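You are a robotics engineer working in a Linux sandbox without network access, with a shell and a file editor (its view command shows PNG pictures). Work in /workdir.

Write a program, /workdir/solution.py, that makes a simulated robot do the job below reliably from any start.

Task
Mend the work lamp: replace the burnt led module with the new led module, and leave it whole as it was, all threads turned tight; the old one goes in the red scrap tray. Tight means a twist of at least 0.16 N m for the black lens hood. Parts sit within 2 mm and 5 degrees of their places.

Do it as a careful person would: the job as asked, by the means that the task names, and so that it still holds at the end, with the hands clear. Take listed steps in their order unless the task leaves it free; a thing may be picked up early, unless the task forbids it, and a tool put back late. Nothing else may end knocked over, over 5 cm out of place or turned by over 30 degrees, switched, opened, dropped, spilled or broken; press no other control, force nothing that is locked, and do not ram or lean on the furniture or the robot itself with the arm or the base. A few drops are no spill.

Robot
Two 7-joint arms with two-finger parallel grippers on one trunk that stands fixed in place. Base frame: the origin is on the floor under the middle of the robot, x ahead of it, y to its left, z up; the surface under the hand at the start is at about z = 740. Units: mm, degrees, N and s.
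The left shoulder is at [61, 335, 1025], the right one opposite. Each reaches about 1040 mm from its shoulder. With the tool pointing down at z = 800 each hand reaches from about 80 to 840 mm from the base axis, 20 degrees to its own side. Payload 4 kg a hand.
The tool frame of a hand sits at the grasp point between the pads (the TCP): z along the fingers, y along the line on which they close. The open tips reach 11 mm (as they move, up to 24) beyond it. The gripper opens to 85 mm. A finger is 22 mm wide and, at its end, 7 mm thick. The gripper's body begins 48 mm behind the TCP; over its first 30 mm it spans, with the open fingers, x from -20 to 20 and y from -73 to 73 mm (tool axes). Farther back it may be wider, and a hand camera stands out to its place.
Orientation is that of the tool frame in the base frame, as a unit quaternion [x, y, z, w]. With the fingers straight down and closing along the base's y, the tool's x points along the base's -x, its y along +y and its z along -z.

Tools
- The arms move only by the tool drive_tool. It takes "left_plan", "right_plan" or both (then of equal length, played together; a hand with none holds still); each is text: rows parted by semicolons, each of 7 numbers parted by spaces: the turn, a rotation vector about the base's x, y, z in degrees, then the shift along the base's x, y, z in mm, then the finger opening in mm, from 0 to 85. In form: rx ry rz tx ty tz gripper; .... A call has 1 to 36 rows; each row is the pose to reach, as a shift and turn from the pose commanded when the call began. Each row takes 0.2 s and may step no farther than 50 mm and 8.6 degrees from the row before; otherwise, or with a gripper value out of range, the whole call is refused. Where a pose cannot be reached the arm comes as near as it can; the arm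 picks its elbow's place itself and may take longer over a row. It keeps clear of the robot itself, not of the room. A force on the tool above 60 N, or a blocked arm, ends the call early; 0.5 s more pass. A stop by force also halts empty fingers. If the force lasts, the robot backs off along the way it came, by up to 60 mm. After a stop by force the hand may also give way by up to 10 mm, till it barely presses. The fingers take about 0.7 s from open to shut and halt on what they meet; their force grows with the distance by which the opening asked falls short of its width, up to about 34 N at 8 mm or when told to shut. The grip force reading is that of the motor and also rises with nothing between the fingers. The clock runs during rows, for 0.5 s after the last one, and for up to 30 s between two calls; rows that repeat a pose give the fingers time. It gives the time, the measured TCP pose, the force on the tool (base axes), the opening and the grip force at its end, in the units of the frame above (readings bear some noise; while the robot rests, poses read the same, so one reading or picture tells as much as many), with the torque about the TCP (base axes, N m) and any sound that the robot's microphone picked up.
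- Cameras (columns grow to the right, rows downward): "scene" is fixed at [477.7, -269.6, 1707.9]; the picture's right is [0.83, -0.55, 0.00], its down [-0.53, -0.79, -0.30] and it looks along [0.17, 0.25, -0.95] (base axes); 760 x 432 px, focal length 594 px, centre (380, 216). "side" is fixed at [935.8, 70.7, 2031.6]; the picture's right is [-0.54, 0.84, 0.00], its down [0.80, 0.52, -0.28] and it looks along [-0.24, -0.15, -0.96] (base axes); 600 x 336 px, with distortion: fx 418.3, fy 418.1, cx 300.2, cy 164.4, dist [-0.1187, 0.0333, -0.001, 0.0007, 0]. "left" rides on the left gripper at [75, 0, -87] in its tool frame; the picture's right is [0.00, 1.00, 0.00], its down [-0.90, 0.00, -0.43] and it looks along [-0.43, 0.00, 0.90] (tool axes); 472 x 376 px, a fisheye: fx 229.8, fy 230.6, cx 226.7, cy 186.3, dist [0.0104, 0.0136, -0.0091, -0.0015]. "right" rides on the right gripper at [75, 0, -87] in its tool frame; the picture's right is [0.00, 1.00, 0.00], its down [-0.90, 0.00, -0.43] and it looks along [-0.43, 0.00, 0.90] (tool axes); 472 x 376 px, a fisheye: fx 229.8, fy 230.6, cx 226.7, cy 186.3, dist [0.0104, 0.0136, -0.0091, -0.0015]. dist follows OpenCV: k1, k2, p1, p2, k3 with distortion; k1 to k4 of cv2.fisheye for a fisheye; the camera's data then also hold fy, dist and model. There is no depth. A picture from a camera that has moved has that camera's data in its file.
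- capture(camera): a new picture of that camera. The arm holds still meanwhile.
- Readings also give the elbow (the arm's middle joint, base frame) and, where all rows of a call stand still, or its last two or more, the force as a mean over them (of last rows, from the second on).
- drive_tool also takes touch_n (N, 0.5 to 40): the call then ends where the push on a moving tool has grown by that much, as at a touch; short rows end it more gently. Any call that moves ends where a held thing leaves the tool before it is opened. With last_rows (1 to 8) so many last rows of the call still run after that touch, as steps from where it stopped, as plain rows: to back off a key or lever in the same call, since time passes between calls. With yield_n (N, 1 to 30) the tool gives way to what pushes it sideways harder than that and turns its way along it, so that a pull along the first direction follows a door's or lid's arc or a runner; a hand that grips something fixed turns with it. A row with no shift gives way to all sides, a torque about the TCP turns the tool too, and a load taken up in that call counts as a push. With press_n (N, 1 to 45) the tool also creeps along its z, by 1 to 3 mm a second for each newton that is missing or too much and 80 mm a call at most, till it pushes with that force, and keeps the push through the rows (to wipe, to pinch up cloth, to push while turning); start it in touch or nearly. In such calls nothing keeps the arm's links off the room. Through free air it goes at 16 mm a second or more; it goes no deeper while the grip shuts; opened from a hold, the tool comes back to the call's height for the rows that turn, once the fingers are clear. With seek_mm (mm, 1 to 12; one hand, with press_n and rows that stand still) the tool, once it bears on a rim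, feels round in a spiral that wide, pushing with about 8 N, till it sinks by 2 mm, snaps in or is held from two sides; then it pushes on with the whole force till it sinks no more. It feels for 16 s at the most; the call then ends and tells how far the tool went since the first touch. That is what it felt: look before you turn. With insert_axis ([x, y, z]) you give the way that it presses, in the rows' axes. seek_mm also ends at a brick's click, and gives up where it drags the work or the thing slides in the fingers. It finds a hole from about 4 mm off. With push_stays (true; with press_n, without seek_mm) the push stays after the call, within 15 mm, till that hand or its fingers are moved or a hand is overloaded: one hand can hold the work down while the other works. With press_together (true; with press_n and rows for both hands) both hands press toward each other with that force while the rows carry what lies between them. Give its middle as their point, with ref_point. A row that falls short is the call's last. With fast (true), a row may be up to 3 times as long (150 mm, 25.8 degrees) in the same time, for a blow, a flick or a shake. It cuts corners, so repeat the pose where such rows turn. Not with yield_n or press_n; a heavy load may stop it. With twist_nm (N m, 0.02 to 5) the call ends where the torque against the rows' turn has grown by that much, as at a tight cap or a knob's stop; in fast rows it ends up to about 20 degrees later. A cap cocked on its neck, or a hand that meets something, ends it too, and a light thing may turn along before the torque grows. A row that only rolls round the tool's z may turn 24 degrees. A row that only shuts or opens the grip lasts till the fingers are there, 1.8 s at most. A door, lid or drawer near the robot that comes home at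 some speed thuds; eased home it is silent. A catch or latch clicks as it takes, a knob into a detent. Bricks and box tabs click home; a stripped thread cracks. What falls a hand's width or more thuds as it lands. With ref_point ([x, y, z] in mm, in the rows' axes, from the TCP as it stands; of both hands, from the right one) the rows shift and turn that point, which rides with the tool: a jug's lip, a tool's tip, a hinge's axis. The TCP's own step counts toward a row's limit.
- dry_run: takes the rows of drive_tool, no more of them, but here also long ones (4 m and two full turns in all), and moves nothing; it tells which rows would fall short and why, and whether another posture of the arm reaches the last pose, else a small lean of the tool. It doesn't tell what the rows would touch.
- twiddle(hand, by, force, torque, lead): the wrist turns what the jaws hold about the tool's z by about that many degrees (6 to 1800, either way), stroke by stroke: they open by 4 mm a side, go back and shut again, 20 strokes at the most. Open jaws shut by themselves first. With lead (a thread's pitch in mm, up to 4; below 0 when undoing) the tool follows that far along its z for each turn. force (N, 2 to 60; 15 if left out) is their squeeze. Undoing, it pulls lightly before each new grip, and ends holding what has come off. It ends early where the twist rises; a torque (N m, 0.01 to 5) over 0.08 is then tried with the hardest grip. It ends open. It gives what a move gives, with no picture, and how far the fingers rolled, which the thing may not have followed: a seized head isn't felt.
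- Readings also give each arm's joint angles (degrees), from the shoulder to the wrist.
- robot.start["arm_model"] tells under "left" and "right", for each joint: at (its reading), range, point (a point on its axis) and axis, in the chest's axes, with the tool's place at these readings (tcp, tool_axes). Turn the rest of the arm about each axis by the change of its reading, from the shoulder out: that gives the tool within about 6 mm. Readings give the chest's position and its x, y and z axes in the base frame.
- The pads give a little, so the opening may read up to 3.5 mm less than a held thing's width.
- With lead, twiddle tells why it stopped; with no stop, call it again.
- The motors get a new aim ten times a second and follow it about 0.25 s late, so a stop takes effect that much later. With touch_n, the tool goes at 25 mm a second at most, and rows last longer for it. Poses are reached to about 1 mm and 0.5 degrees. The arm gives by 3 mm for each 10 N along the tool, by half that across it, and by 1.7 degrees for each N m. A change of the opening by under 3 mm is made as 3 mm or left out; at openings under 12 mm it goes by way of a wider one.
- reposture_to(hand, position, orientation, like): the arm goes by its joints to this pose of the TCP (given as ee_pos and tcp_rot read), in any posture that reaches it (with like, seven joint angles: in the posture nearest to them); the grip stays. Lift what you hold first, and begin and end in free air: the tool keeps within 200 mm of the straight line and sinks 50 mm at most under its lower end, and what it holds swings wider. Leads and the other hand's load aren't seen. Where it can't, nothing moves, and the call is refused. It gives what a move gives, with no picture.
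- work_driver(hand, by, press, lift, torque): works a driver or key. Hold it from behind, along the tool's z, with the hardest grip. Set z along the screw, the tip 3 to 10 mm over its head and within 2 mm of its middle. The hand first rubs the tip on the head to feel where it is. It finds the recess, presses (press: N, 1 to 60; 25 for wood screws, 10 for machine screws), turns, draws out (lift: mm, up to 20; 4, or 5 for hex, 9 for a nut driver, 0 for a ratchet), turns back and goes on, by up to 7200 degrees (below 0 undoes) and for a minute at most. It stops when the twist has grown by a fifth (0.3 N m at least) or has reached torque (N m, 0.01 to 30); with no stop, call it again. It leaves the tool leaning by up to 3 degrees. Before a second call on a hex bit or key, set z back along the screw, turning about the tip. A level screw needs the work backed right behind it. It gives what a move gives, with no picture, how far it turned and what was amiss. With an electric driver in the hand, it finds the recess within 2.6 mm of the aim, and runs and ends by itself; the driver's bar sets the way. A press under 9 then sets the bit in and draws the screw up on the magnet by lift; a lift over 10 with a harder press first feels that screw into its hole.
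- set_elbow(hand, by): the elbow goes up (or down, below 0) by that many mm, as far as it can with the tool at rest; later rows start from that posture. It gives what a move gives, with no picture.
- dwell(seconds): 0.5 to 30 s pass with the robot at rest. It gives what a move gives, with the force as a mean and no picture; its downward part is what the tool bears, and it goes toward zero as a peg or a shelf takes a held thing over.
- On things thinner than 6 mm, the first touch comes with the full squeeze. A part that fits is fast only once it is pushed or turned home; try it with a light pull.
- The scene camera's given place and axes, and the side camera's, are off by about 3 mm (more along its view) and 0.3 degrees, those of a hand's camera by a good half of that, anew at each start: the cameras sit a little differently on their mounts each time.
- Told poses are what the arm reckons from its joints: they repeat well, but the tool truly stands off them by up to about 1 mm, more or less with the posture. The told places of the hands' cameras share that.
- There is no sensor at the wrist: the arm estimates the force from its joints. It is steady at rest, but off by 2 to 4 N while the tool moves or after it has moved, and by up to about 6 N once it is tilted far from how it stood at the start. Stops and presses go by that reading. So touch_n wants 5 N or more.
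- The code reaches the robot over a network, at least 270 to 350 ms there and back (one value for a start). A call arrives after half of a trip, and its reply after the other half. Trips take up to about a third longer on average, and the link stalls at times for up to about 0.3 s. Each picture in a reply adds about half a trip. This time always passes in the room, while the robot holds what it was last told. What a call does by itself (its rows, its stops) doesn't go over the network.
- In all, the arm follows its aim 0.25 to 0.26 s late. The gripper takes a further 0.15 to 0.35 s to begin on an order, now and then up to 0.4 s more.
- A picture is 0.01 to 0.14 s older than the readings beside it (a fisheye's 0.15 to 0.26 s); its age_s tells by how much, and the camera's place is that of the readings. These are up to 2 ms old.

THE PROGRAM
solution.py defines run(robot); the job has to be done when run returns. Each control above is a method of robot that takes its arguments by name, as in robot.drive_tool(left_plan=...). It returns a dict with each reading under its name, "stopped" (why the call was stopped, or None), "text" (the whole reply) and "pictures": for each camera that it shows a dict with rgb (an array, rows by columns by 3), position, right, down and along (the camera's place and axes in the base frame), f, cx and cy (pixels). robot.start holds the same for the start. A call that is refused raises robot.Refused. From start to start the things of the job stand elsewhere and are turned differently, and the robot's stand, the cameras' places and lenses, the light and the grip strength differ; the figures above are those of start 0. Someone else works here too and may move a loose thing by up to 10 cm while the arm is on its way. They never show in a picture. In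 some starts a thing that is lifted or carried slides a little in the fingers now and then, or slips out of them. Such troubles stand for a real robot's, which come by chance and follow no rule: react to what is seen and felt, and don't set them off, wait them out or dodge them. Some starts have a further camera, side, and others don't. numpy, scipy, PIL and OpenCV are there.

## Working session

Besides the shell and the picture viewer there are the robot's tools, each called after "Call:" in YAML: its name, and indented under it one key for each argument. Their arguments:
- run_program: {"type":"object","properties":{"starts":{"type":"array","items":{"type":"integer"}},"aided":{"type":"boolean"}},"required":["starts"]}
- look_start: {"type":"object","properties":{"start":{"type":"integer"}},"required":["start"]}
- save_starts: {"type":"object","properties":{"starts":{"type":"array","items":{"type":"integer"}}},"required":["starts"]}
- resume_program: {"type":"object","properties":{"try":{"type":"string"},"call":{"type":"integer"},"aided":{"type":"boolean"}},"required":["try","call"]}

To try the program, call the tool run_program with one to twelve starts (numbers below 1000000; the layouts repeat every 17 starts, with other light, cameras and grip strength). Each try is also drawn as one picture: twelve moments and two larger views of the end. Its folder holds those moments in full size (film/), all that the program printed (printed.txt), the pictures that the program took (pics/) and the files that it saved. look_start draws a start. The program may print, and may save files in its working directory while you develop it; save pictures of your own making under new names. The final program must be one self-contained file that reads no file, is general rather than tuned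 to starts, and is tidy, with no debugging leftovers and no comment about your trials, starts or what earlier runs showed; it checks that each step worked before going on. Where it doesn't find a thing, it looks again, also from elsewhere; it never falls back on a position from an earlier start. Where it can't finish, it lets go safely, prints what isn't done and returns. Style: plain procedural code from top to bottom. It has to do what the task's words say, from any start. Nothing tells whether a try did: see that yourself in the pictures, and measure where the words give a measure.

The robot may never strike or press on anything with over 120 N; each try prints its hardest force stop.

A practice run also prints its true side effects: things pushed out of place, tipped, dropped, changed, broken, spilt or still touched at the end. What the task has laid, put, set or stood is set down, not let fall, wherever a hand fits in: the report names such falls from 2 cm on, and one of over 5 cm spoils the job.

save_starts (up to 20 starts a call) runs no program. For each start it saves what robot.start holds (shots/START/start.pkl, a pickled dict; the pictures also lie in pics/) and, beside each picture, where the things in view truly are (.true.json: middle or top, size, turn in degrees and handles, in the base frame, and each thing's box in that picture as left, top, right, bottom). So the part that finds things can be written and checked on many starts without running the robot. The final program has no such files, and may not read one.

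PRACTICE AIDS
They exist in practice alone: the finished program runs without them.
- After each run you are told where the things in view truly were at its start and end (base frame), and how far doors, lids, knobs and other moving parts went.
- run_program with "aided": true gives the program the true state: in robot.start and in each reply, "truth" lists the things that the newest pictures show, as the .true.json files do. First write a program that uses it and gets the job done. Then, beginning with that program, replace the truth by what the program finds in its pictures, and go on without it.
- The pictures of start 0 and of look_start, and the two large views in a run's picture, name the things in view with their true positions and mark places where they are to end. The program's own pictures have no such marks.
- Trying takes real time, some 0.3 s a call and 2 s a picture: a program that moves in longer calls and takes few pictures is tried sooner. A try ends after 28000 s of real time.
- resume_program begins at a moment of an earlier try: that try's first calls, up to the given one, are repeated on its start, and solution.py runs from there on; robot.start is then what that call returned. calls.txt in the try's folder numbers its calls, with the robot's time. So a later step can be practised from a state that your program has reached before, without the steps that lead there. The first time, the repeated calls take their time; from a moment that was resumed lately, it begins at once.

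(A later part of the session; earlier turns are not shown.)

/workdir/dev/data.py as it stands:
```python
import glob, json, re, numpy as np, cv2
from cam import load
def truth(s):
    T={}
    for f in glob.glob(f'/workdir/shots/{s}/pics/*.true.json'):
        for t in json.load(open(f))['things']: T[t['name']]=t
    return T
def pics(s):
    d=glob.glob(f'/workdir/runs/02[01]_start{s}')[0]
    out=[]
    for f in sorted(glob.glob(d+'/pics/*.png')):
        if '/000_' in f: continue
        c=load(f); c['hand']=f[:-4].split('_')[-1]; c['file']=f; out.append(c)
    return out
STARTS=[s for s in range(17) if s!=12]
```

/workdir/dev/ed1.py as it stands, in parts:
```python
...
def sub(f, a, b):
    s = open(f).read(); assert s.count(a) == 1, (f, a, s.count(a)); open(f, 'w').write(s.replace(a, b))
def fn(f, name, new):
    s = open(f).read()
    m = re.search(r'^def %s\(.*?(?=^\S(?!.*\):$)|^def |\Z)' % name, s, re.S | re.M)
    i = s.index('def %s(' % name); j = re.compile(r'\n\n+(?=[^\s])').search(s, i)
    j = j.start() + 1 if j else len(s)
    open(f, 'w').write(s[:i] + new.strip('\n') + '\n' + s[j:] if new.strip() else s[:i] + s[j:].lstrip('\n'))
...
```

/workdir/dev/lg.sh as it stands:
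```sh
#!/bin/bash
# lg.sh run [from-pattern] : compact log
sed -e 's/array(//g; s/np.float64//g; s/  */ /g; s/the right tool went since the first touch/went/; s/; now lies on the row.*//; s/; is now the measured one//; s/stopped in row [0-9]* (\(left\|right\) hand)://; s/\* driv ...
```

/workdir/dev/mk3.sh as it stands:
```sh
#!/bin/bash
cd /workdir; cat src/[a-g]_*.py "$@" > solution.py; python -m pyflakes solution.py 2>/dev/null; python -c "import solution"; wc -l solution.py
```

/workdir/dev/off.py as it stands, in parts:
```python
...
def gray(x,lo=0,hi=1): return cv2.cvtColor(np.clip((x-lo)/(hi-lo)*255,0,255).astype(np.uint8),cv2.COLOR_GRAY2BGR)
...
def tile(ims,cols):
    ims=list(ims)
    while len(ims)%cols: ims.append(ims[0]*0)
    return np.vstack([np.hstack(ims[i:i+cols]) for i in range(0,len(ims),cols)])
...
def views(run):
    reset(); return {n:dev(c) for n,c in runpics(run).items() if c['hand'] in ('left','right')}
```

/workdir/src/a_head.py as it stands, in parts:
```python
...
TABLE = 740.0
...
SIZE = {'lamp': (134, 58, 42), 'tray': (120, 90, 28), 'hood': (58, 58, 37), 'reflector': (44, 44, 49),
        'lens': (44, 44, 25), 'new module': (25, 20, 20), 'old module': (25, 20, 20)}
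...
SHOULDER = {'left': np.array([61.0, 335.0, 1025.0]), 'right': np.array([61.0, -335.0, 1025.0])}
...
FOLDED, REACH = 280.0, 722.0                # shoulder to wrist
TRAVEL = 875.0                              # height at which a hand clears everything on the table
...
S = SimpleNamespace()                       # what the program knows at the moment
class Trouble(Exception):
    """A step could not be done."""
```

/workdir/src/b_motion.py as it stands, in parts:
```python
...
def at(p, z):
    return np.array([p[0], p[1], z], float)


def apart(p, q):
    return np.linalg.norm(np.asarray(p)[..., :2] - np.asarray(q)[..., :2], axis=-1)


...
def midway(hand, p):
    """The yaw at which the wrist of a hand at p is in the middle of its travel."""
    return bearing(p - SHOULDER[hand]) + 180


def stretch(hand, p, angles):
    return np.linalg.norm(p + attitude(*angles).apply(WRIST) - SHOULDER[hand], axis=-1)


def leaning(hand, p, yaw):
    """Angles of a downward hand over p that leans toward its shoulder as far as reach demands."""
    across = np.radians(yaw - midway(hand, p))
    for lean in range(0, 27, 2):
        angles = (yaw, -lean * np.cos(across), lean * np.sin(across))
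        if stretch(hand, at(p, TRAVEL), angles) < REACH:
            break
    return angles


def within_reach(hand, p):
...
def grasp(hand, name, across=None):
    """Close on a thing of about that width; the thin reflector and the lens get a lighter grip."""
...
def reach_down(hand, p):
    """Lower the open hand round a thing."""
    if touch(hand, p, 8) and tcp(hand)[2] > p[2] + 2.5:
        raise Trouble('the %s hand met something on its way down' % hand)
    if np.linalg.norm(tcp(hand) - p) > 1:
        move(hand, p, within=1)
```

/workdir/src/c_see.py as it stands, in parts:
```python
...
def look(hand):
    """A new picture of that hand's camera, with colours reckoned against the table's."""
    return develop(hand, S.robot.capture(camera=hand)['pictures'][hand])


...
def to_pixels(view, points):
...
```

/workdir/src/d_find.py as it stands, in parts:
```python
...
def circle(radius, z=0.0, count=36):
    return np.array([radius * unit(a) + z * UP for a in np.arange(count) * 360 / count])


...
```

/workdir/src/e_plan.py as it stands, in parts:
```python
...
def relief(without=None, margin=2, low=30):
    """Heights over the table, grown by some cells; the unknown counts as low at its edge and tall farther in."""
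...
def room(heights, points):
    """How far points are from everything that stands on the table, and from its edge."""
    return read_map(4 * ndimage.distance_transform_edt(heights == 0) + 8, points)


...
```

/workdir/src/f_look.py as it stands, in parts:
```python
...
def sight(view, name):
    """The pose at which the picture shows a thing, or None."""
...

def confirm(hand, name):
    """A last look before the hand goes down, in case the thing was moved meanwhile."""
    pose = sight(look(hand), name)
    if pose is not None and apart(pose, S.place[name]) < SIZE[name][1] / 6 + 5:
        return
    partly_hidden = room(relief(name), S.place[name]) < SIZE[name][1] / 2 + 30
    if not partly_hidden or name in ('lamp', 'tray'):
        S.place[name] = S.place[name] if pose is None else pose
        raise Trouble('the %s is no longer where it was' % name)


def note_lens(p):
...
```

View /workdir/runs/058_start14/film.png

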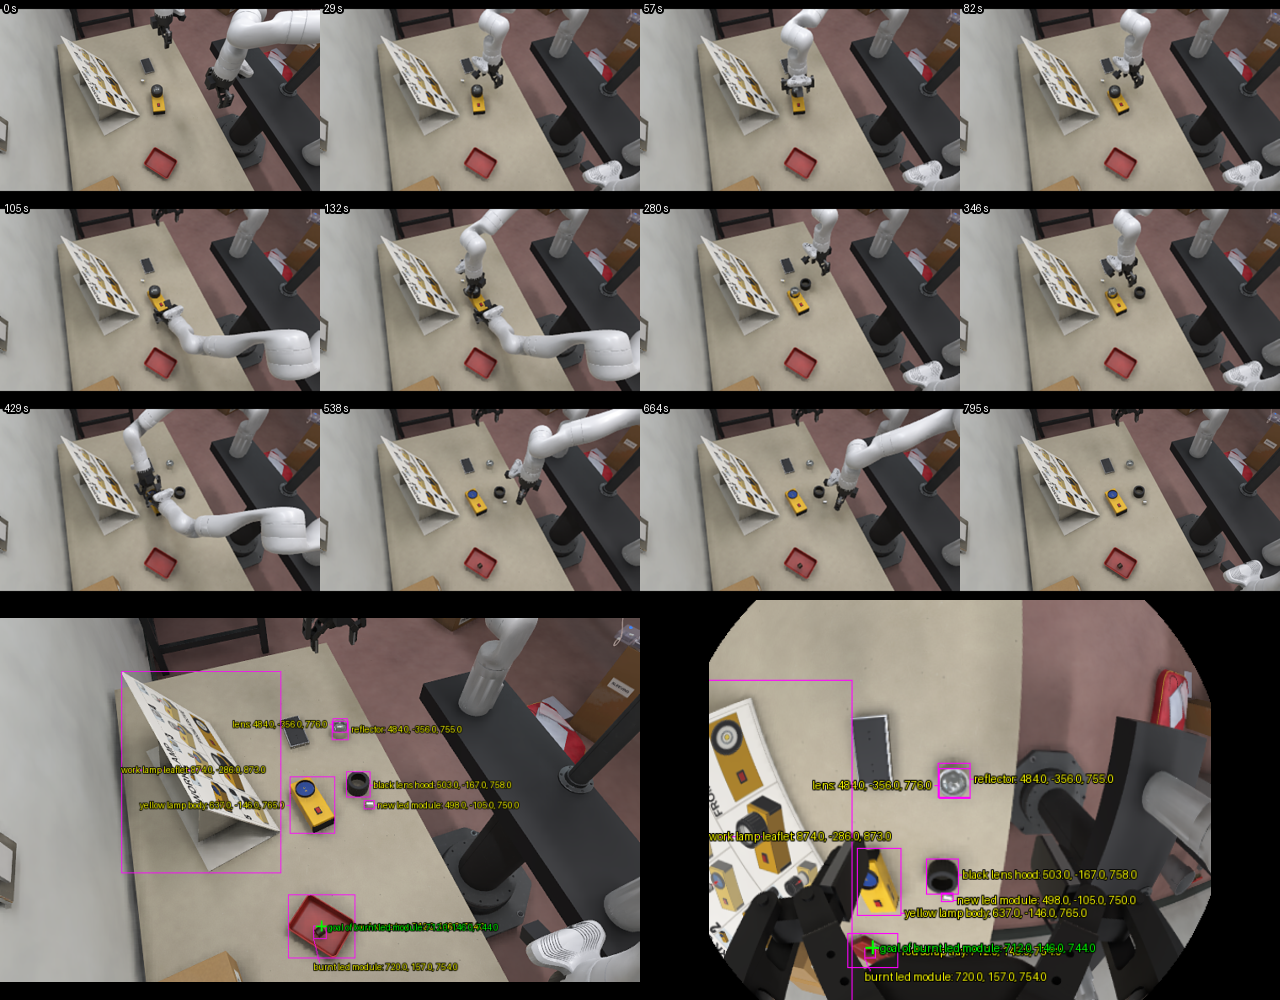

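```bash
cd /workdir && dev/lg.sh 058_start14 | sed -n '26,82p'
```

```text
 237.6 #76 held right hood [ 0.1 -0.4 11.3 -27.4 1. ] at [ 630. -181. 875.]
 241.9 #78 SLID right hood [ 15.4 -22.6 117. -35.4 0. ] at [ 576. -221. 875.]
 241.9 #78 {} right [ 576.3 -220.9 875.1] F [0.1, 1, -0.5] w 62.7 ['heard: thud']
 244.2 #79 SLIP made right hood after 79 [ 576. -222. 875.] now ([553, -234, 758], -61, 0) lens ([631, -180, 819], -81, 0)
 244.2 #79 !! TROUBLE the hood slipped out of the right hand
 244.2 #79 get_clear
 261.4 #85 recover hood
 266.5 #88 examine right lamp -> ([ 625.6, -146.5, -81.2]), 'true', ([626, -147, 765], -81, 0))
 270.3 #92 examine_socket right -> ([ 630.8, -180.9, 0. ]), 'true', [ 631.3, -180.6, 0. ]))
 270.3 #92 uppermost . [ 625.6 -147.3 -81.2] -> reflector
 270.3 #92 stand_up hood
 280.0 #100 examine right hood -> ([ 551.6, -234.9, 0. ]), 'true', ([553, -234, 758], -61, 0))
 280.0 #100 examine_part right hood -> ('upright', [ 553. , -234.9, 0. ]), 'true', ([553, -234, 758], -61, 0))
 287.4 #104 confirm right hood -> ('true', ([503, -163, 758], -58, 0))
 296.8 #108 !! TROUBLE the right hand did not get hold of the hood
 296.8 #108 get_clear
 300.4 #110 take_off_hood
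 300.4 #110 take_off_reflector
 300.4 #110 hold_lamp
 305.4 #113 examine right lamp -> ([ 625.5, -146.8, -81.1]), 'true', ([626, -147, 765], -81, 0))
 305.4 #113 calibrate right lamp -> [-0.9 0.7 0. ]
 305.4 #113 shift_lamp [ 637.5 -146.8 -81.1]
 309.4 #117 examine right lamp -> ([ 625.9, -146.6, -81.2]), 'true', ([626, -147, 765], -81, 0))
 316.3 #122 confirm right lamp -> ('true', ([626, -147, 765], -81, 0))
 328.2 #127 grasp right lamp 58 -> ([ 623.1, -130.2, 778.6]), 57.9, 35.8)
 329.2 #128 held right lamp [-16.1 -0.6 14. 0.2 0. ] at [ 623. -131. 783.]
 333.2 #131 {'touch_n': 6} right [ 635.6 -130.6 778.8] F [0.8, 0.7, -2.5] w 57.9 [" TOUCH
 341.9 #136 examine right lamp -> ([ 637.5, -147.3, -81.1]), 'true', ([638, -147, 765], -81, 0))
 341.9 #136 calibrate right lamp -> [-0.9 0.7 0. ]
 345.9 #140 examine_socket right -> ([ 643. , -181.7, 0. ]), 'true', [ 643.3, -180.6, 0. ]))
 357.8 #145 confirm left lamp -> ('true', ([638, -147, 765], -81, 0))
 366.0 #149 grasp left lamp -> ([ 631. , -100.9, 764.7]), 57.9, 35.8)
 371.1 #152 examine right lamp -> ([ 638.4, -146.4, -80.5]), 'true', ([639, -146, 765], -81, 0))
 375.3 #156 examine_socket right -> ([ 644. , -180.4, 0. ]), 'true', [ 644.3, -179.6, 0. ]))
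 375.3 #156 uppermost . [ 638.4 -146.9 -80.5] -> reflector
 375.3 #156 lift_out reflector
 386.8 #162 grasp right reflector -> ([ 644.6, -180.4, 817.7]), 44, 21.5)
 386.8 #162 set_down right
 388.6 #163 held right reflector [ -0.6 0. 20.9 154.2 0. ] at [ 644. -180. 875.]
 396.6 #166 {'touch_n': 6} right [ 484.4 -356.3 775.9] F [0.1, -0.4, 0.5] w 44.0 [" TOUCH
 400.3 #168 scrap_old_module
 400.3 #168 pull_old_module
 400.3 #168 hold_lamp
 404.9 #171 examine_socket right -> ([ 643.4, -180.1, 0. ]), 'true', [ 643.3, -179.6, 0. ]))
 404.9 #171 uppermost . [ 637.8 -146.5 -80.5] -> old module
 420.3 #178 grasp right lamp -> ([ 644.8, -193.8, 766.7]), 57.9, 35.8)
 431.0 #183 grasp left old module -> ([ 641. , -165.6, 813.3]), 20, 35.8)
 434.1 #184 {} left [ 642. -165. 841.7] F [-3.4, 5, -4.5] w 20.0 ['heard: pop']
 435.8 #185 held left old module [ -14.9 0.1 24.9 -179.9 0. ] at [ 642. -165. 841.]
 444.9 #189 held left old module [ -14.7 0.1 25.5 -178.9 60. ] at [ 580. -111. 877.]
 450.1 #192 examine left tray -> ([713.7, 145. , 129.6]), 'true', ([712, 146, 754], -51, 0))
 460.0 #197 confirm left tray -> ('true', ([712, 146, 754], -51, 0))
 463.9 #199 {'touch_n': 6} left [710.8 143.4 777.7] F [-0.4, -0.6, -2.3] w 20.0 [" TOUCH
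 474.3 #205 examine left tray -> ([713.9, 145.2, 129.4]), 'true', ([712, 146, 754], -51, 0))
 474.3 #205 holds_scrap . [713.9 145.2 129.4] -> True
 474.3 #205 plug_in_new_module
 483.8 #210 examine right lamp -> ([ 637. , -147.1, -80.9]), 'true', ([637, -146, 765], -81, 0))
```

```bash
cd /workdir && cp -r src dev/src_ctx7 && cd dev && cat > ed2.py <<'EOF'
from ed1 import *
fn(B, 'leaning', '''
def leaning(hand, p, yaw):
    """Angles of a downward hand over p that leans toward its shoulder, or away from it, as far as reach demands."""
    across = np.radians(yaw - midway(hand, p))
    for lean in np.arange(0, 27, 2) * (1 if apart(p, SHOULDER[hand]) > 450 else -1):
        angles = (yaw, -lean * np.cos(across), lean * np.sin(across))
        if stretch(hand, at(p, TABLE), angles) > FOLDED and stretch(hand, at(p, TRAVEL), angles) < REACH:
            break
    return angles
''')
fn(F, 'confirm', '''
def confirm(hand, name):
    """A last look before the hand goes down, in case the thing was moved meanwhile."""
    pose, breadth = sight(look(hand), name), SIZE[name][1]
    partly_hidden = name not in ('lamp', 'tray') and room(relief(name), S.place[name]) < breadth / 2 + 30
    if pose is not None and apart(pose, S.place[name]) > breadth / (2 if partly_hidden else 6) + 5:
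        S.place[name] = pose
    elif pose is not None or partly_hidden:
        return
    raise Trouble('the %s is no longer where it was' % name)
''')
sub(G, '''    confirm(hand, name)
    reach_down(hand, spot)
    grasp(hand, name, across)
''', '''    S.astray[name] = S.place[name]          # till it is in the hand
    confirm(hand, name)
    reach_down(hand, spot)
    grasp(hand, name, across)
''')
EOF
grep -n "def leaning" ../src/*.py; head -3 ed1.py
```

```text
../src/b_motion.py:57:def leaning(hand, p, yaw):
import re
def sub(f, a, b):
    s = open(f).read(); assert s.count(a) == 1, (f, a, s.count(a)); open(f, 'w').write(s.replace(a, b))
```

```bash
cd /workdir/dev && python - <<'EOF'
s = open('ed2.py').read()
i = s.index("fn(F, 'confirm'"); j = s.index("sub(G,")
open('ed2.py', 'w').write(s[:i] + s[j:])
EOF
python ed2.py && cd .. && diff -r dev/src_ctx7 src; dev/mk3.sh dev/log.py dev/inj.py
```

```text
diff -r dev/src_ctx7/b_motion.py src/b_motion.py
58c58
<     """Angles of a downward hand over p that leans toward its shoulder as far as reach demands."""
---
>     """Angles of a downward hand over p that leans toward its shoulder, or away from it, as far as reach demands."""
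60c60
<     for lean in range(0, 27, 2):
---
>     for lean in np.arange(0, 27, 2) * (1 if apart(p, SHOULDER[hand]) > 450 else -1):
62c62
<         if stretch(hand, at(p, TRAVEL), angles) < REACH:
---
>         if stretch(hand, at(p, TABLE), angles) > FOLDED and stretch(hand, at(p, TRAVEL), angles) < REACH:
diff -r dev/src_ctx7/g_job.py src/g_job.py
37a38
>     S.astray[name] = S.place[name]          # till it is in the hand
1682 solution.py
```

Call:
run_program:
  starts: [14,52,66,67,69,70]
  aided: true

```text
start 14: the program ran to its end; ended at 1447 s after 737 calls; force stops 0; side effects: none; picture: runs/059_start14/film.png
truly, at the start (base frame, mm): yellow lamp body middle [626.0, -148.0, 765.0], turned -102.0 degrees; reflector middle [618.0, -182.0, 797.0], turned -102.0 degrees; lens middle [618.0, -182.0, 818.0], turned -102.0 degrees; new led module middle [663.0, -304.0, 750.0], turned 154.0 degrees; black lens hood middle [618.0, -182.0, 801.0], turned -102.0 degrees; burnt led module middle [618.0, -182.0, 788.0], turned -102.0 degrees; scrap tray top [712.0, 146.0, 744.0], turned -51.0 degrees; work lamp leaflet middle [874.0, -286.0, 873.0], turned -76.0 degrees; red scrap tray middle [712.0, 146.0, 754.0], turned -51.0 degrees
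truly, at the end (base frame, mm): yellow lamp body middle [631.0, -144.0, 765.0], turned -81.0 degrees; reflector middle [636.0, -178.0, 797.0], turned -54.0 degrees; lens middle [550.0, -419.0, 752.0], turned 99.0 degrees; new led module middle [636.0, -178.0, 788.0], turned 99.0 degrees; black lens hood middle [496.0, -272.0, 758.0], turned -52.0 degrees; burnt led module middle [722.0, 159.0, 754.0], turned -70.0 degrees; scrap tray top [712.0, 146.0, 744.0], turned -51.0 degrees; red scrap tray middle [712.0, 146.0, 754.0], turned -51.0 degrees; work lamp leaflet middle [874.0, -286.0, 873.0], turned -76.0 degrees
Trouble: the hood slipped out of the right hand.
Trouble: the reflector slipped out of the right hand.
Trouble: the reflector slipped out of the left hand.
Trouble: the reflector slipped out of the right hand.
Trouble: the right hand cannot look at [ 880. -547.].
Trouble: the right hand cannot look at [ 880. -547.].
Trouble: the right hand cannot look at [ 880. -547.].
Trouble: the right hand cannot look at [ 880. -547.].
Trouble: the right hand cannot look at [ 880. -547.].
Trouble: the right hand cannot look at [ 880. -547.].
Trouble: the right hand cannot look at [ 880. -547.].
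Stopped: too many attempts.
Not done: put back hood, put back lamp.

start 52: the program ran to its end; ended at 876 s after 358 calls; force stops 0; side effects: none; picture: runs/059_start52/film.png
truly, at the start (base frame, mm): yellow lamp body middle [560.0, -172.0, 765.0], turned -69.0 degrees; reflector middle [572.0, -204.0, 797.0], turned -69.0 degrees; lens middle [572.0, -204.0, 818.0], turned -69.0 degrees; new led module middle [299.0, -96.0, 750.0], turned 73.0 degrees; black lens hood middle [572.0, -204.0, 801.0], turned -69.0 degrees; burnt led module middle [572.0, -204.0, 788.0], turned -69.0 degrees; scrap tray top [390.0, 67.0, 744.0], turned -54.0 degrees; red scrap tray middle [390.0, 67.0, 754.0], turned -54.0 degrees; work lamp leaflet middle [774.0, -204.0, 873.0], turned -101.0 degrees
truly, at the end (base frame, mm): yellow lamp body middle [562.0, -169.0, 765.0], turned -69.0 degrees; reflector middle [574.0, -200.0, 797.0], turned -64.0 degrees; lens middle [574.0, -200.0, 818.0], turned -52.0 degrees; new led module middle [574.0, -200.0, 788.0], turned 111.0 degrees; black lens hood middle [574.0, -201.0, 801.0], turned -79.0 degrees; burnt led module middle [403.0, 77.0, 754.0], turned -94.0 degrees; scrap tray top [390.0, 67.0, 744.0], turned -54.0 degrees; work lamp leaflet middle [774.0, -204.0, 873.0], turned -101.0 degrees; returns carton middle [815.0, 320.0, 795.0], turned -84.0 degrees; red scrap tray middle [390.0, 67.0, 754.0], turned -54.0 degrees
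truly, parts that move: light switch rocker turns from -7 (shut) to 7 (open) degrees: 7 at the start, 7 to 7 on the way, 7 at the end
Trouble: the reflector slipped out of the right hand.
The lamp is mended.

start 66: the program ran to its end; ended at 1581 s after 758 calls; force stops 0; side effects: none; picture: runs/059_start66/film.png
truly, at the start (base frame, mm): yellow lamp body middle [529.0, -22.0, 765.0], turned -102.0 degrees; reflector middle [522.0, -56.0, 797.0], turned -102.0 degrees; lens middle [522.0, -56.0, 818.0], turned -102.0 degrees; new led module middle [631.0, -341.0, 750.0], turned 177.0 degrees; black lens hood middle [522.0, -56.0, 801.0], turned -102.0 degrees; burnt led module middle [522.0, -56.0, 788.0], turned -102.0 degrees; scrap tray top [561.0, 134.0, 744.0], turned -88.0 degrees; red scrap tray middle [561.0, 134.0, 754.0], turned -88.0 degrees; returns carton middle [865.0, 270.0, 795.0], turned -84.0 degrees; work lamp leaflet middle [815.0, -344.0, 873.0], turned -100.0 degrees
truly, at the end (base frame, mm): yellow lamp body middle [530.0, -21.0, 765.0], turned -101.0 degrees; reflector middle [523.0, -55.0, 797.0], turned -11.0 degrees; lens middle [523.0, -55.0, 818.0], turned 75.0 degrees; new led module middle [523.0, -54.0, 788.0], turned 79.0 degrees; black lens hood middle [523.0, -55.0, 801.0], turned 11.0 degrees; burnt led module middle [574.0, 131.0, 754.0], turned 103.0 degrees; scrap tray top [562.0, 135.0, 744.0], turned -88.0 degrees; work lamp leaflet middle [815.0, -344.0, 873.0], turned -100.0 degrees; red scrap tray middle [562.0, 135.0, 754.0], turned -88.0 degrees
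Trouble: the hood slipped out of the right hand.
Trouble: the hood slipped out of the left hand.
Trouble: the reflector slipped out of the right hand.
Trouble: the reflector slipped out of the right hand.
Trouble: the lens slipped out of the right hand.
Trouble: the hood slipped out of the right hand.
The lamp is mended.

start 67: the program ran to its end; ended at 819 s after 392 calls; force stops 0; side effects: hl module on the floor; picture: runs/059_start67/film.png
truly, at the start (base frame, mm): yellow lamp body middle [597.0, 84.0, 765.0], turned -106.0 degrees; reflector middle [588.0, 51.0, 797.0], turned -106.0 degrees; lens middle [588.0, 51.0, 818.0], turned -106.0 degrees; new led module middle [501.0, -67.0, 750.0], turned 130.0 degrees; black lens hood middle [588.0, 52.0, 801.0], turned -106.0 degrees; burnt led module middle [588.0, 52.0, 788.0], turned -106.0 degrees; scrap tray top [502.0, 267.0, 744.0], turned -88.0 degrees; red scrap tray middle [502.0, 267.0, 754.0], turned -88.0 degrees; work lamp leaflet middle [777.0, 57.0, 873.0], turned -84.0 degrees
truly, at the end (base frame, mm): yellow lamp body middle [601.0, 29.0, 765.0], turned -86.0 degrees; reflector middle [618.0, -200.0, 755.0], turned -48.0 degrees; lens middle [431.0, -64.0, 752.0], turned 162.0 degrees; new led module middle [-492.0, 478.0, 10.0], turned -91.0 degrees; black lens hood middle [413.0, 41.0, 758.0], turned -136.0 degrees; burnt led module middle [528.0, 260.0, 754.0], turned 77.0 degrees; scrap tray top [502.0, 267.0, 744.0], turned -88.0 degrees; red scrap tray middle [502.0, 267.0, 754.0], turned -88.0 degrees; returns carton middle [865.0, 470.0, 795.0], turned -84.0 degrees
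Trouble: the reflector slipped out of the right hand.
Trouble: the reflector slipped out of the left hand.
Trouble: the old module slipped out of the left hand.
Trouble: the new module is nowhere to be seen.
Trouble: the right hand cannot look at [ 875. -148.].
Trouble: the right hand cannot look at [ 875. -148.].
Trouble: the right hand cannot look at [ 875. -148.].
Trouble: the right hand cannot look at [ 875. -148.].
Trouble: the right hand cannot look at [ 875. -148.].
Trouble: the right hand cannot look at [ 875. -148.].
Stopped: too many attempts.
Not done: plug in new module, put back reflector, put back hood, put back lamp.

start 69: the program ran to its end; ended at 1599 s after 773 calls; force stops 0; side effects: none; picture: runs/059_start69/film.png
truly, at the start (base frame, mm): yellow lamp body middle [560.0, -172.0, 765.0], turned -69.0 degrees; reflector middle [572.0, -204.0, 797.0], turned -69.0 degrees; lens middle [572.0, -204.0, 818.0], turned -69.0 degrees; new led module middle [299.0, -96.0, 750.0], turned 73.0 degrees; black lens hood middle [572.0, -204.0, 801.0], turned -69.0 degrees; burnt led module middle [572.0, -204.0, 788.0], turned -69.0 degrees; scrap tray top [390.0, 67.0, 744.0], turned -54.0 degrees; red scrap tray middle [390.0, 67.0, 754.0], turned -54.0 degrees; work lamp leaflet middle [774.0, -204.0, 873.0], turned -101.0 degrees
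truly, at the end (base frame, mm): yellow lamp body middle [560.0, -167.0, 765.0], turned -71.0 degrees; reflector middle [571.0, -198.0, 797.0], turned 150.0 degrees; lens middle [571.0, -198.0, 818.0], turned 72.0 degrees; new led module middle [571.0, -199.0, 788.0], turned 109.0 degrees; black lens hood middle [571.0, -199.0, 801.0], turned 25.0 degrees; burnt led module middle [399.0, 55.0, 754.0], turned 83.0 degrees; scrap tray top [390.0, 67.0, 744.0], turned -54.0 degrees; work lamp leaflet middle [774.0, -204.0, 873.0], turned -101.0 degrees; returns carton middle [815.0, 320.0, 795.0], turned -84.0 degrees; red scrap tray middle [390.0, 67.0, 754.0], turned -54.0 degrees
truly, parts that move: light switch rocker turns from -7 (shut) to 7 (open) degrees: 7 at the start, 7 to 7 on the way, 7 at the end
Trouble: the hood slipped out of the right hand.
Trouble: the new module slipped out of the left hand.
Trouble: the new module slipped out of the right hand.
Trouble: the reflector slipped out of the right hand.
Trouble: the reflector slipped out of the left hand.
Trouble: the lens slipped out of the right hand.
The lamp is mended.

start 70: the program ran to its end; ended at 1272 s after 568 calls; force stops 0; side effects: none; picture: runs/059_start70/film.png
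truly, at the start (base frame, mm): yellow lamp body middle [510.0, -70.0, 765.0], turned -174.0 degrees; reflector middle [476.0, -73.0, 797.0], turned -174.0 degrees; lens middle [476.0, -73.0, 818.0], turned -174.0 degrees; new led module middle [663.0, -284.0, 750.0], turned -154.0 degrees; black lens hood middle [476.0, -73.0, 801.0], turned -174.0 degrees; burnt led module middle [476.0, -73.0, 788.0], turned -174.0 degrees; scrap tray top [697.0, 29.0, 744.0], turned -124.0 degrees; red scrap tray middle [697.0, 29.0, 754.0], turned -124.0 degrees; work lamp leaflet middle [821.0, -357.0, 873.0], turned -96.0 degrees
truly, at the end (base frame, mm): yellow lamp body middle [510.0, -69.0, 765.0], turned -173.0 degrees; reflector middle [477.0, -74.0, 797.0], turned -142.0 degrees; lens middle [476.0, -74.0, 818.0], turned -141.0 degrees; new led module middle [476.0, -73.0, 788.0], turned 7.0 degrees; black lens hood middle [476.0, -73.0, 801.0], turned -161.0 degrees; burnt led module middle [708.0, 33.0, 754.0], turned 17.0 degrees; scrap tray top [697.0, 29.0, 744.0], turned -124.0 degrees; work lamp leaflet middle [821.0, -357.0, 873.0], turned -96.0 degrees
Trouble: the hood slipped out of the right hand.
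Trouble: the hood slipped out of the left hand.
Trouble: the old module slipped out of the left hand.
The lamp is mended.
```

```bash
cd /workdir && dev/lg.sh 059_start67 | grep -n -e SLIP -e 'new module' -e TROUBLE -e thud -e set_down -e 'touch_n' | cut -c1-210 | head -60
```

```text
13: 76.1 #39 {'touch_n': 6} right [597.2 43.3 779.4] F [1.1, -0.3, -1.7] w 58.1 [" TOUCH
25: 230.9 #72 set_down right
27: 241.6 #76 {'touch_n': 6} right [412.3 40.2 767.7] F [2.2, -0.5, 2] w 58.1 [" TOUCH
34: 259.2 #86 set_down right
37: 266.2 #90 {} right [577.6 -17.3 875.2] F [0.1, -0.1, 1.4] w 38.1 ['heard: thud, thud, thud, thud']
38: 266.2 #90 SLIP made right reflector after 63 [578. -17. 875.] now ([514, -14, 762], 2, 90) lens ([431, -64, 752], 162, 0)
39: 266.2 #90 !! TROUBLE the reflector slipped out of the right hand
51: 308.0 #118 set_down right
53: 318.6 #122 {'touch_n': 6} right [ 616.3 -216.1 766.1] F [2.8, 1.1, 2.8] w 43.8 [" TOUCH
63: 383.5 #151 set_down left
65: 387.6 #153 {} left [488.9 208.3 939.3] F [-2.4, -0.2, 0.1] w 48.6 ['heard: thud']
66: 389.7 #154 SLIP made left reflector after 63 [489. 208. 939.] now ([477, 67, 755], -48, 0) lens ([431, -64, 752], 162, 0)
67: 389.7 #154 !! TROUBLE the reflector slipped out of the left hand
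78: 438.8 #184 set_down right
80: 449.6 #188 {'touch_n': 6} right [ 615.9 -199.4 776. ] F [1.3, 0.2, 2.1] w 44.1 [" TOUCH
101: 530.2 #236 SLIP made left old module after 30 [602. 11. 870.] now ([604, -4, 795], -86, 2) lens ([431, -64, 752], 162, 0)
102: 530.2 #236 !! TROUBLE the old module slipped out of the left hand
128: 637.8 #297 {'touch_n': 6} left [499.6 265.4 780.8] F [-1.6, 0.3, 1.4] w 19.6 [" TOUCH
135: 726.9 #347 !! TROUBLE the new module is nowhere to be seen
141: 759.3 #365 search new module [ 875. -148. 25.3] true ([-492, 478, 10], -91, 90)
142: 759.3 #365 !! TROUBLE the right hand cannot look at [ 875. -148.]
148: 767.5 #370 !! TROUBLE the right hand cannot look at [ 875. -148.]
154: 779.0 #375 !! TROUBLE the right hand cannot look at [ 875. -148.]
160: 790.4 #380 !! TROUBLE the right hand cannot look at [ 875. -148.]
166: 801.6 #385 !! TROUBLE the right hand cannot look at [ 875. -148.]
172: 813.0 #390 !! TROUBLE the right hand cannot look at [ 875. -148.]
175: 819.2 #392 END {'lamp': ([601, 29, 765], -86, 0), 'tray': ([502, 267, 754], -88, 0), 'hood': ([413, 41, 758], -136, 0), 'reflector': ([618, -200, 755], -48, 0), 'new module': ([-492, 478, 10], -91, 90), 'o
```

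```bash
cd /workdir && dev/lg.sh 059_start14 | grep -n -e SLIP -e 'lens' -e TROUBLE -e thud | cut -c1-210 | head -60
```

```text
28: 238.3 #76 {} right [ 574. -219.5 875.3] F [1, 0.9, -0.5] w 62.7 ['heard: thud']
29: 240.8 #77 SLIP made right hood after 79 [ 574. -220. 875.] now ([573, -220, 758], -52, 0) lens ([630, -182, 819], -82, 0)
30: 240.8 #77 !! TROUBLE the hood slipped out of the right hand
63: 352.1 #141 SLIP made right reflector after 73 [ 605. -222. 875.] now ([587, -269, 755], 26, 180) lens ([550, -419, 752], 99, 167)
64: 352.1 #141 !! TROUBLE the reflector slipped out of the right hand
73: 384.9 #164 note_lens [ 586.5 -269.6 0. ] -> (None, ([550, -419, 752], 99, 167))
83: 438.0 #185 {} left [562.3 121.4 939. ] F [-3.3, 4.2, -2.3] w 49.3 ['heard: thud']
84: 440.1 #186 SLIP made left reflector after 57 [562. 121. 939.] now ([561, 75, 755], -83, 0) lens ([550, -419, 752], 99, 167)
85: 440.1 #186 !! TROUBLE the reflector slipped out of the left hand
94: 477.7 #210 note_lens [559.5 74.7 0. ] -> (None, ([550, -419, 752], 99, 167))
189: 877.5 #426 {} right [ 554.7 -298.3 874.3] F [0.6, -0.5, 0.3] w 49.3 ['heard: thud']
190: 879.4 #427 SLIP made right reflector after 161 [ 555. -298. 874.] now ([557, -297, 755], -73, 0) lens ([550, -419, 752], 99, 167)
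191: 879.4 #427 !! TROUBLE the reflector slipped out of the right hand
200: 907.6 #446 note_lens [ 555.9 -296.7 0. ] -> (None, ([550, -419, 752], 99, 167))
234:1006.1 #503 put_back_lens
236:1018.4 #509 feel_lens -> 28.600000000000023
237:1018.4 #509 fetch lens reflector
241:1022.4 #512 stand_up lens
242:1052.7 #527 search lens [ 880.4 -547.5 0. ] true ([550, -419, 752], 99, 167)
243:1052.7 #527 !! TROUBLE the right hand cannot look at [ 880. -547.]
247:1058.3 #529 put_back_lens
256:1104.7 #554 feel_lens -> 28.200000000000045
257:1104.7 #554 fetch lens reflector
261:1108.6 #557 stand_up lens
262:1122.5 #562 !! TROUBLE the right hand cannot look at [ 880. -547.]
266:1124.7 #564 put_back_lens
275:1172.2 #591 feel_lens -> 27.700000000000045
276:1172.2 #591 fetch lens reflector
280:1176.1 #594 stand_up lens
281:1189.2 #599 !! TROUBLE the right hand cannot look at [ 880. -547.]
285:1191.4 #601 put_back_lens
294:1239.2 #627 feel_lens -> 27.90000000000009
295:1239.2 #627 fetch lens reflector
299:1243.1 #630 stand_up lens
300:1255.5 #635 !! TROUBLE the right hand cannot look at [ 880. -547.]
304:1257.7 #637 put_back_lens
313:1301.1 #660 feel_lens -> 27.600000000000023
314:1301.1 #660 fetch lens reflector
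318:1305.1 #663 stand_up lens
319:1317.5 #668 !! TROUBLE the right hand cannot look at [ 880. -547.]
323:1319.8 #670 put_back_lens
332:1361.9 #692 feel_lens -> 28.100000000000023
333:1361.9 #692 fetch lens reflector
337:1365.9 #695 stand_up lens
338:1379.1 #700 !! TROUBLE the right hand cannot look at [ 880. -547.]
342:1381.2 #702 put_back_lens
351:1427.4 #727 feel_lens -> 28.100000000000023
352:1427.4 #727 fetch lens reflector
356:1431.3 #730 stand_up lens
357:1445.0 #735 !! TROUBLE the right hand cannot look at [ 880. -547.]
```

View /workdir/runs/059_start67/film.png

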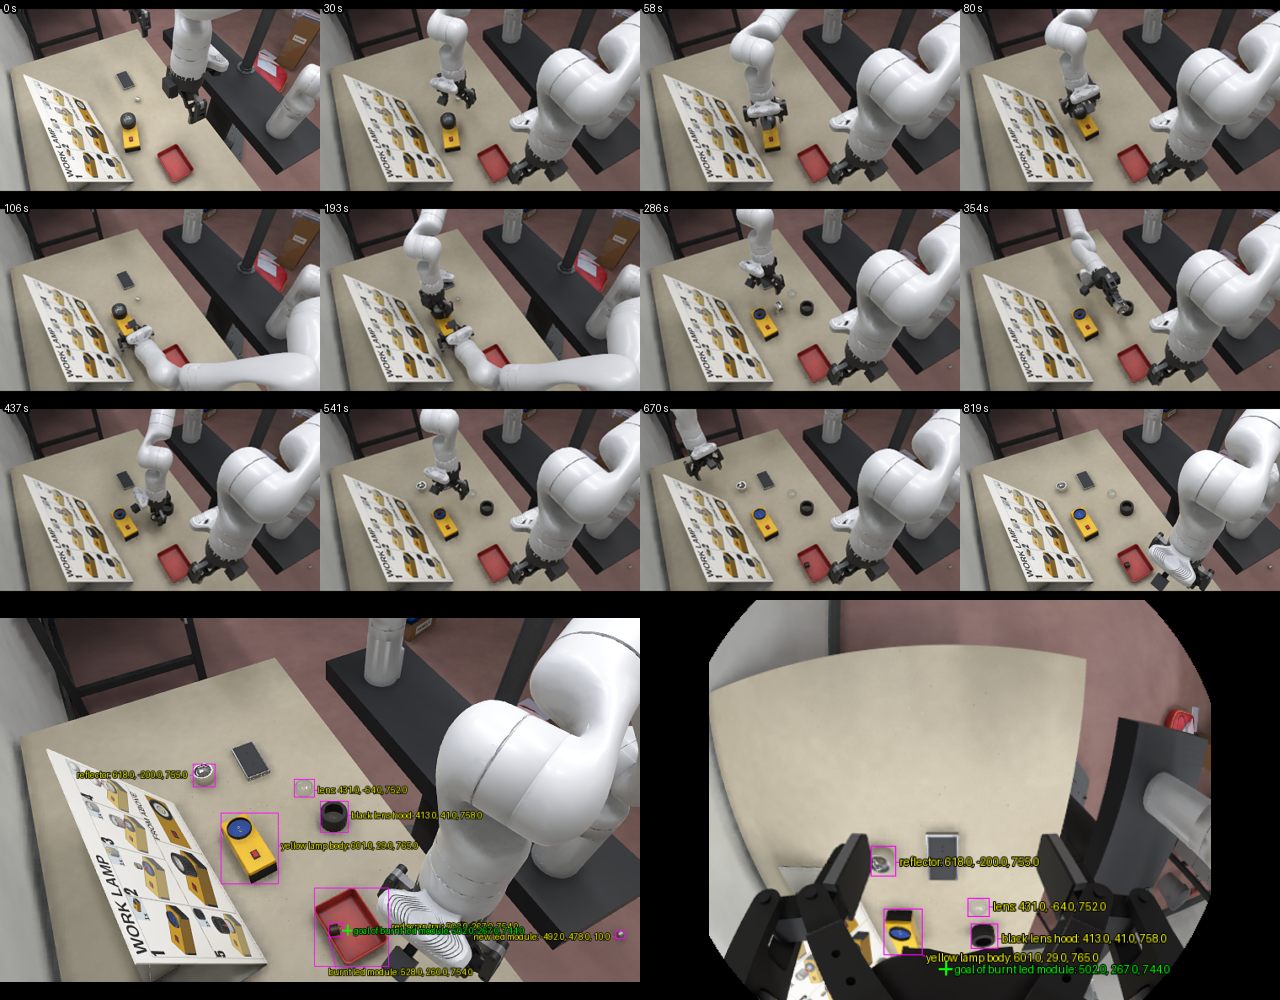

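```bash
cd /workdir && ls runs/059_start14/pics | grep png | awk -F_ '$1>=510 && $1<=560' | tr '\n' ' '; cat dev/off.py; sed -n '510,528p' runs/059_start14/calls.txt | tr '\n' ';'
```

```text
510_right.png 514_right.png 520_left.png 527_right.png 531_right.png 535_right.png 539_right.png 551_right.png 560_right.png import sys, numpy as np, cv2, glob
sys.path.insert(0,'/workdir/dev')
from data import *
for f in sorted(glob.glob('/workdir/src/[a-f]_*.py')): exec(compile(open(f).read(),f,'exec'))
np.set_printoptions(precision=2,suppress=True,linewidth=200)
CA=np.array([[0,1,0],[-0.903,0,-0.430],[-0.430,0,0.903]])
def reset():
    S.bare=np.ones(AREA.shape[:2],bool)
    S.table_colour={}; S.mount_error={'left':np.zeros(3),'right':np.zeros(3)}; S.reply={}
def dev(c):
    h=c.get('hand') or 'right'
    R=Rotation.from_matrix(np.array([c['right'],c['down'],c['along']]).T@CA)
    S.reply[h+'_tcp_rot']=R.as_quat(); S.reply[h+'_ee_pos']=c['position']-R.apply([75,0,-87.4])
    S.reply[h+'_gripper_width']=c.get('w',85)
    return develop(h,c)
def gray(x,lo=0,hi=1): return cv2.cvtColor(np.clip((x-lo)/(hi-lo)*255,0,255).astype(np.uint8),cv2.COLOR_GRAY2BGR)
def col(v,P): return np.clip(np.dstack([sample(v,v.rgb[...,k],P) for k in (2,1,0)])*150,0,255).astype(np.uint8)
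def tile(ims,cols):
    ims=list(ims)
    while len(ims)%cols: ims.append(ims[0]*0)
    return np.vstack([np.hstack(ims[i:i+cols]) for i in range(0,len(ims),cols)])
def runpics(run):
    """call number -> picture"""
    d=sorted(glob.glob(f'/workdir/runs/{run}*'))[0]
    files=[f for f in sorted(glob.glob(d+'/pics/*.png'),key=lambda f:int(f.split('/')[-1].split('_')[0])) if '/000_' not in f]
    calls=[int(l.split()[0]) for l in open(d+'/calls.txt') if 'capture' in l]
    calls=calls[len(calls)-len(files):]
    out={}; W={}
    import os
    if os.path.exists(d+'/joints.txt'): W=[(int(l.split()[0]),l.split()[1],float(l.split()[-1])) for l in open(d+'/joints.txt')]
    for n,f in zip(calls,files):
        c=load(f); c['hand']=f[:-4].split('_')[-1]; c['file']=f; out[n]=c; c['w']=([85]+[w for k,h,w in W if k<n and h==c['hand']])[-1]
    return out
def views(run):
    reset(); return {n:dev(c) for n,c in runpics(run).items() if c['hand'] in ('left','right')}
510 1021.4 s drive_tool;511 1022.4 s drive_tool;512 1022.8 s capture;513 1024.2 s drive_tool;514 1028.2 s drive_tool;515 1029.9 s drive_tool;516 1031.3 s drive_tool;517 1035.7 s drive_tool;518 1039.6 s drive_tool;519 1040.7 s drive_tool;520 1041.1 s capture;521 1042.4 s drive_tool;522 1043.7 s drive_tool;523 1044.1 s capture;524 1048.2 s drive_tool;525 1048.6 s capture;526 1052.7 s drive_tool;527 1053.1 s capture;528 1054.5 s drive_tool;
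```

```bash
cd /workdir/dev && cat > t1.py <<'EOF'
from off import *
V = views('059_start14')
ims = []
for n in (523, 525, 527):
    v = V[n]; im = np.ascontiguousarray(np.asarray(v.picture['rgb'])[..., ::-1]).copy()
    for p in ((550, -419, 752), (880, -547, 752)):
        x, y = to_pixels(v, np.array(p, float)).round().astype(int); cv2.circle(im, (int(x), int(y)), 22, (255, 0, 255), 1)
    ims.append(im)
ims += [gray(V[n].part['lens']) for n in (523, 525, 527)]
cv2.imwrite('/tmp/a.png', tile(ims, 3))
EOF
python t1.py
```

```text
(no output)
```

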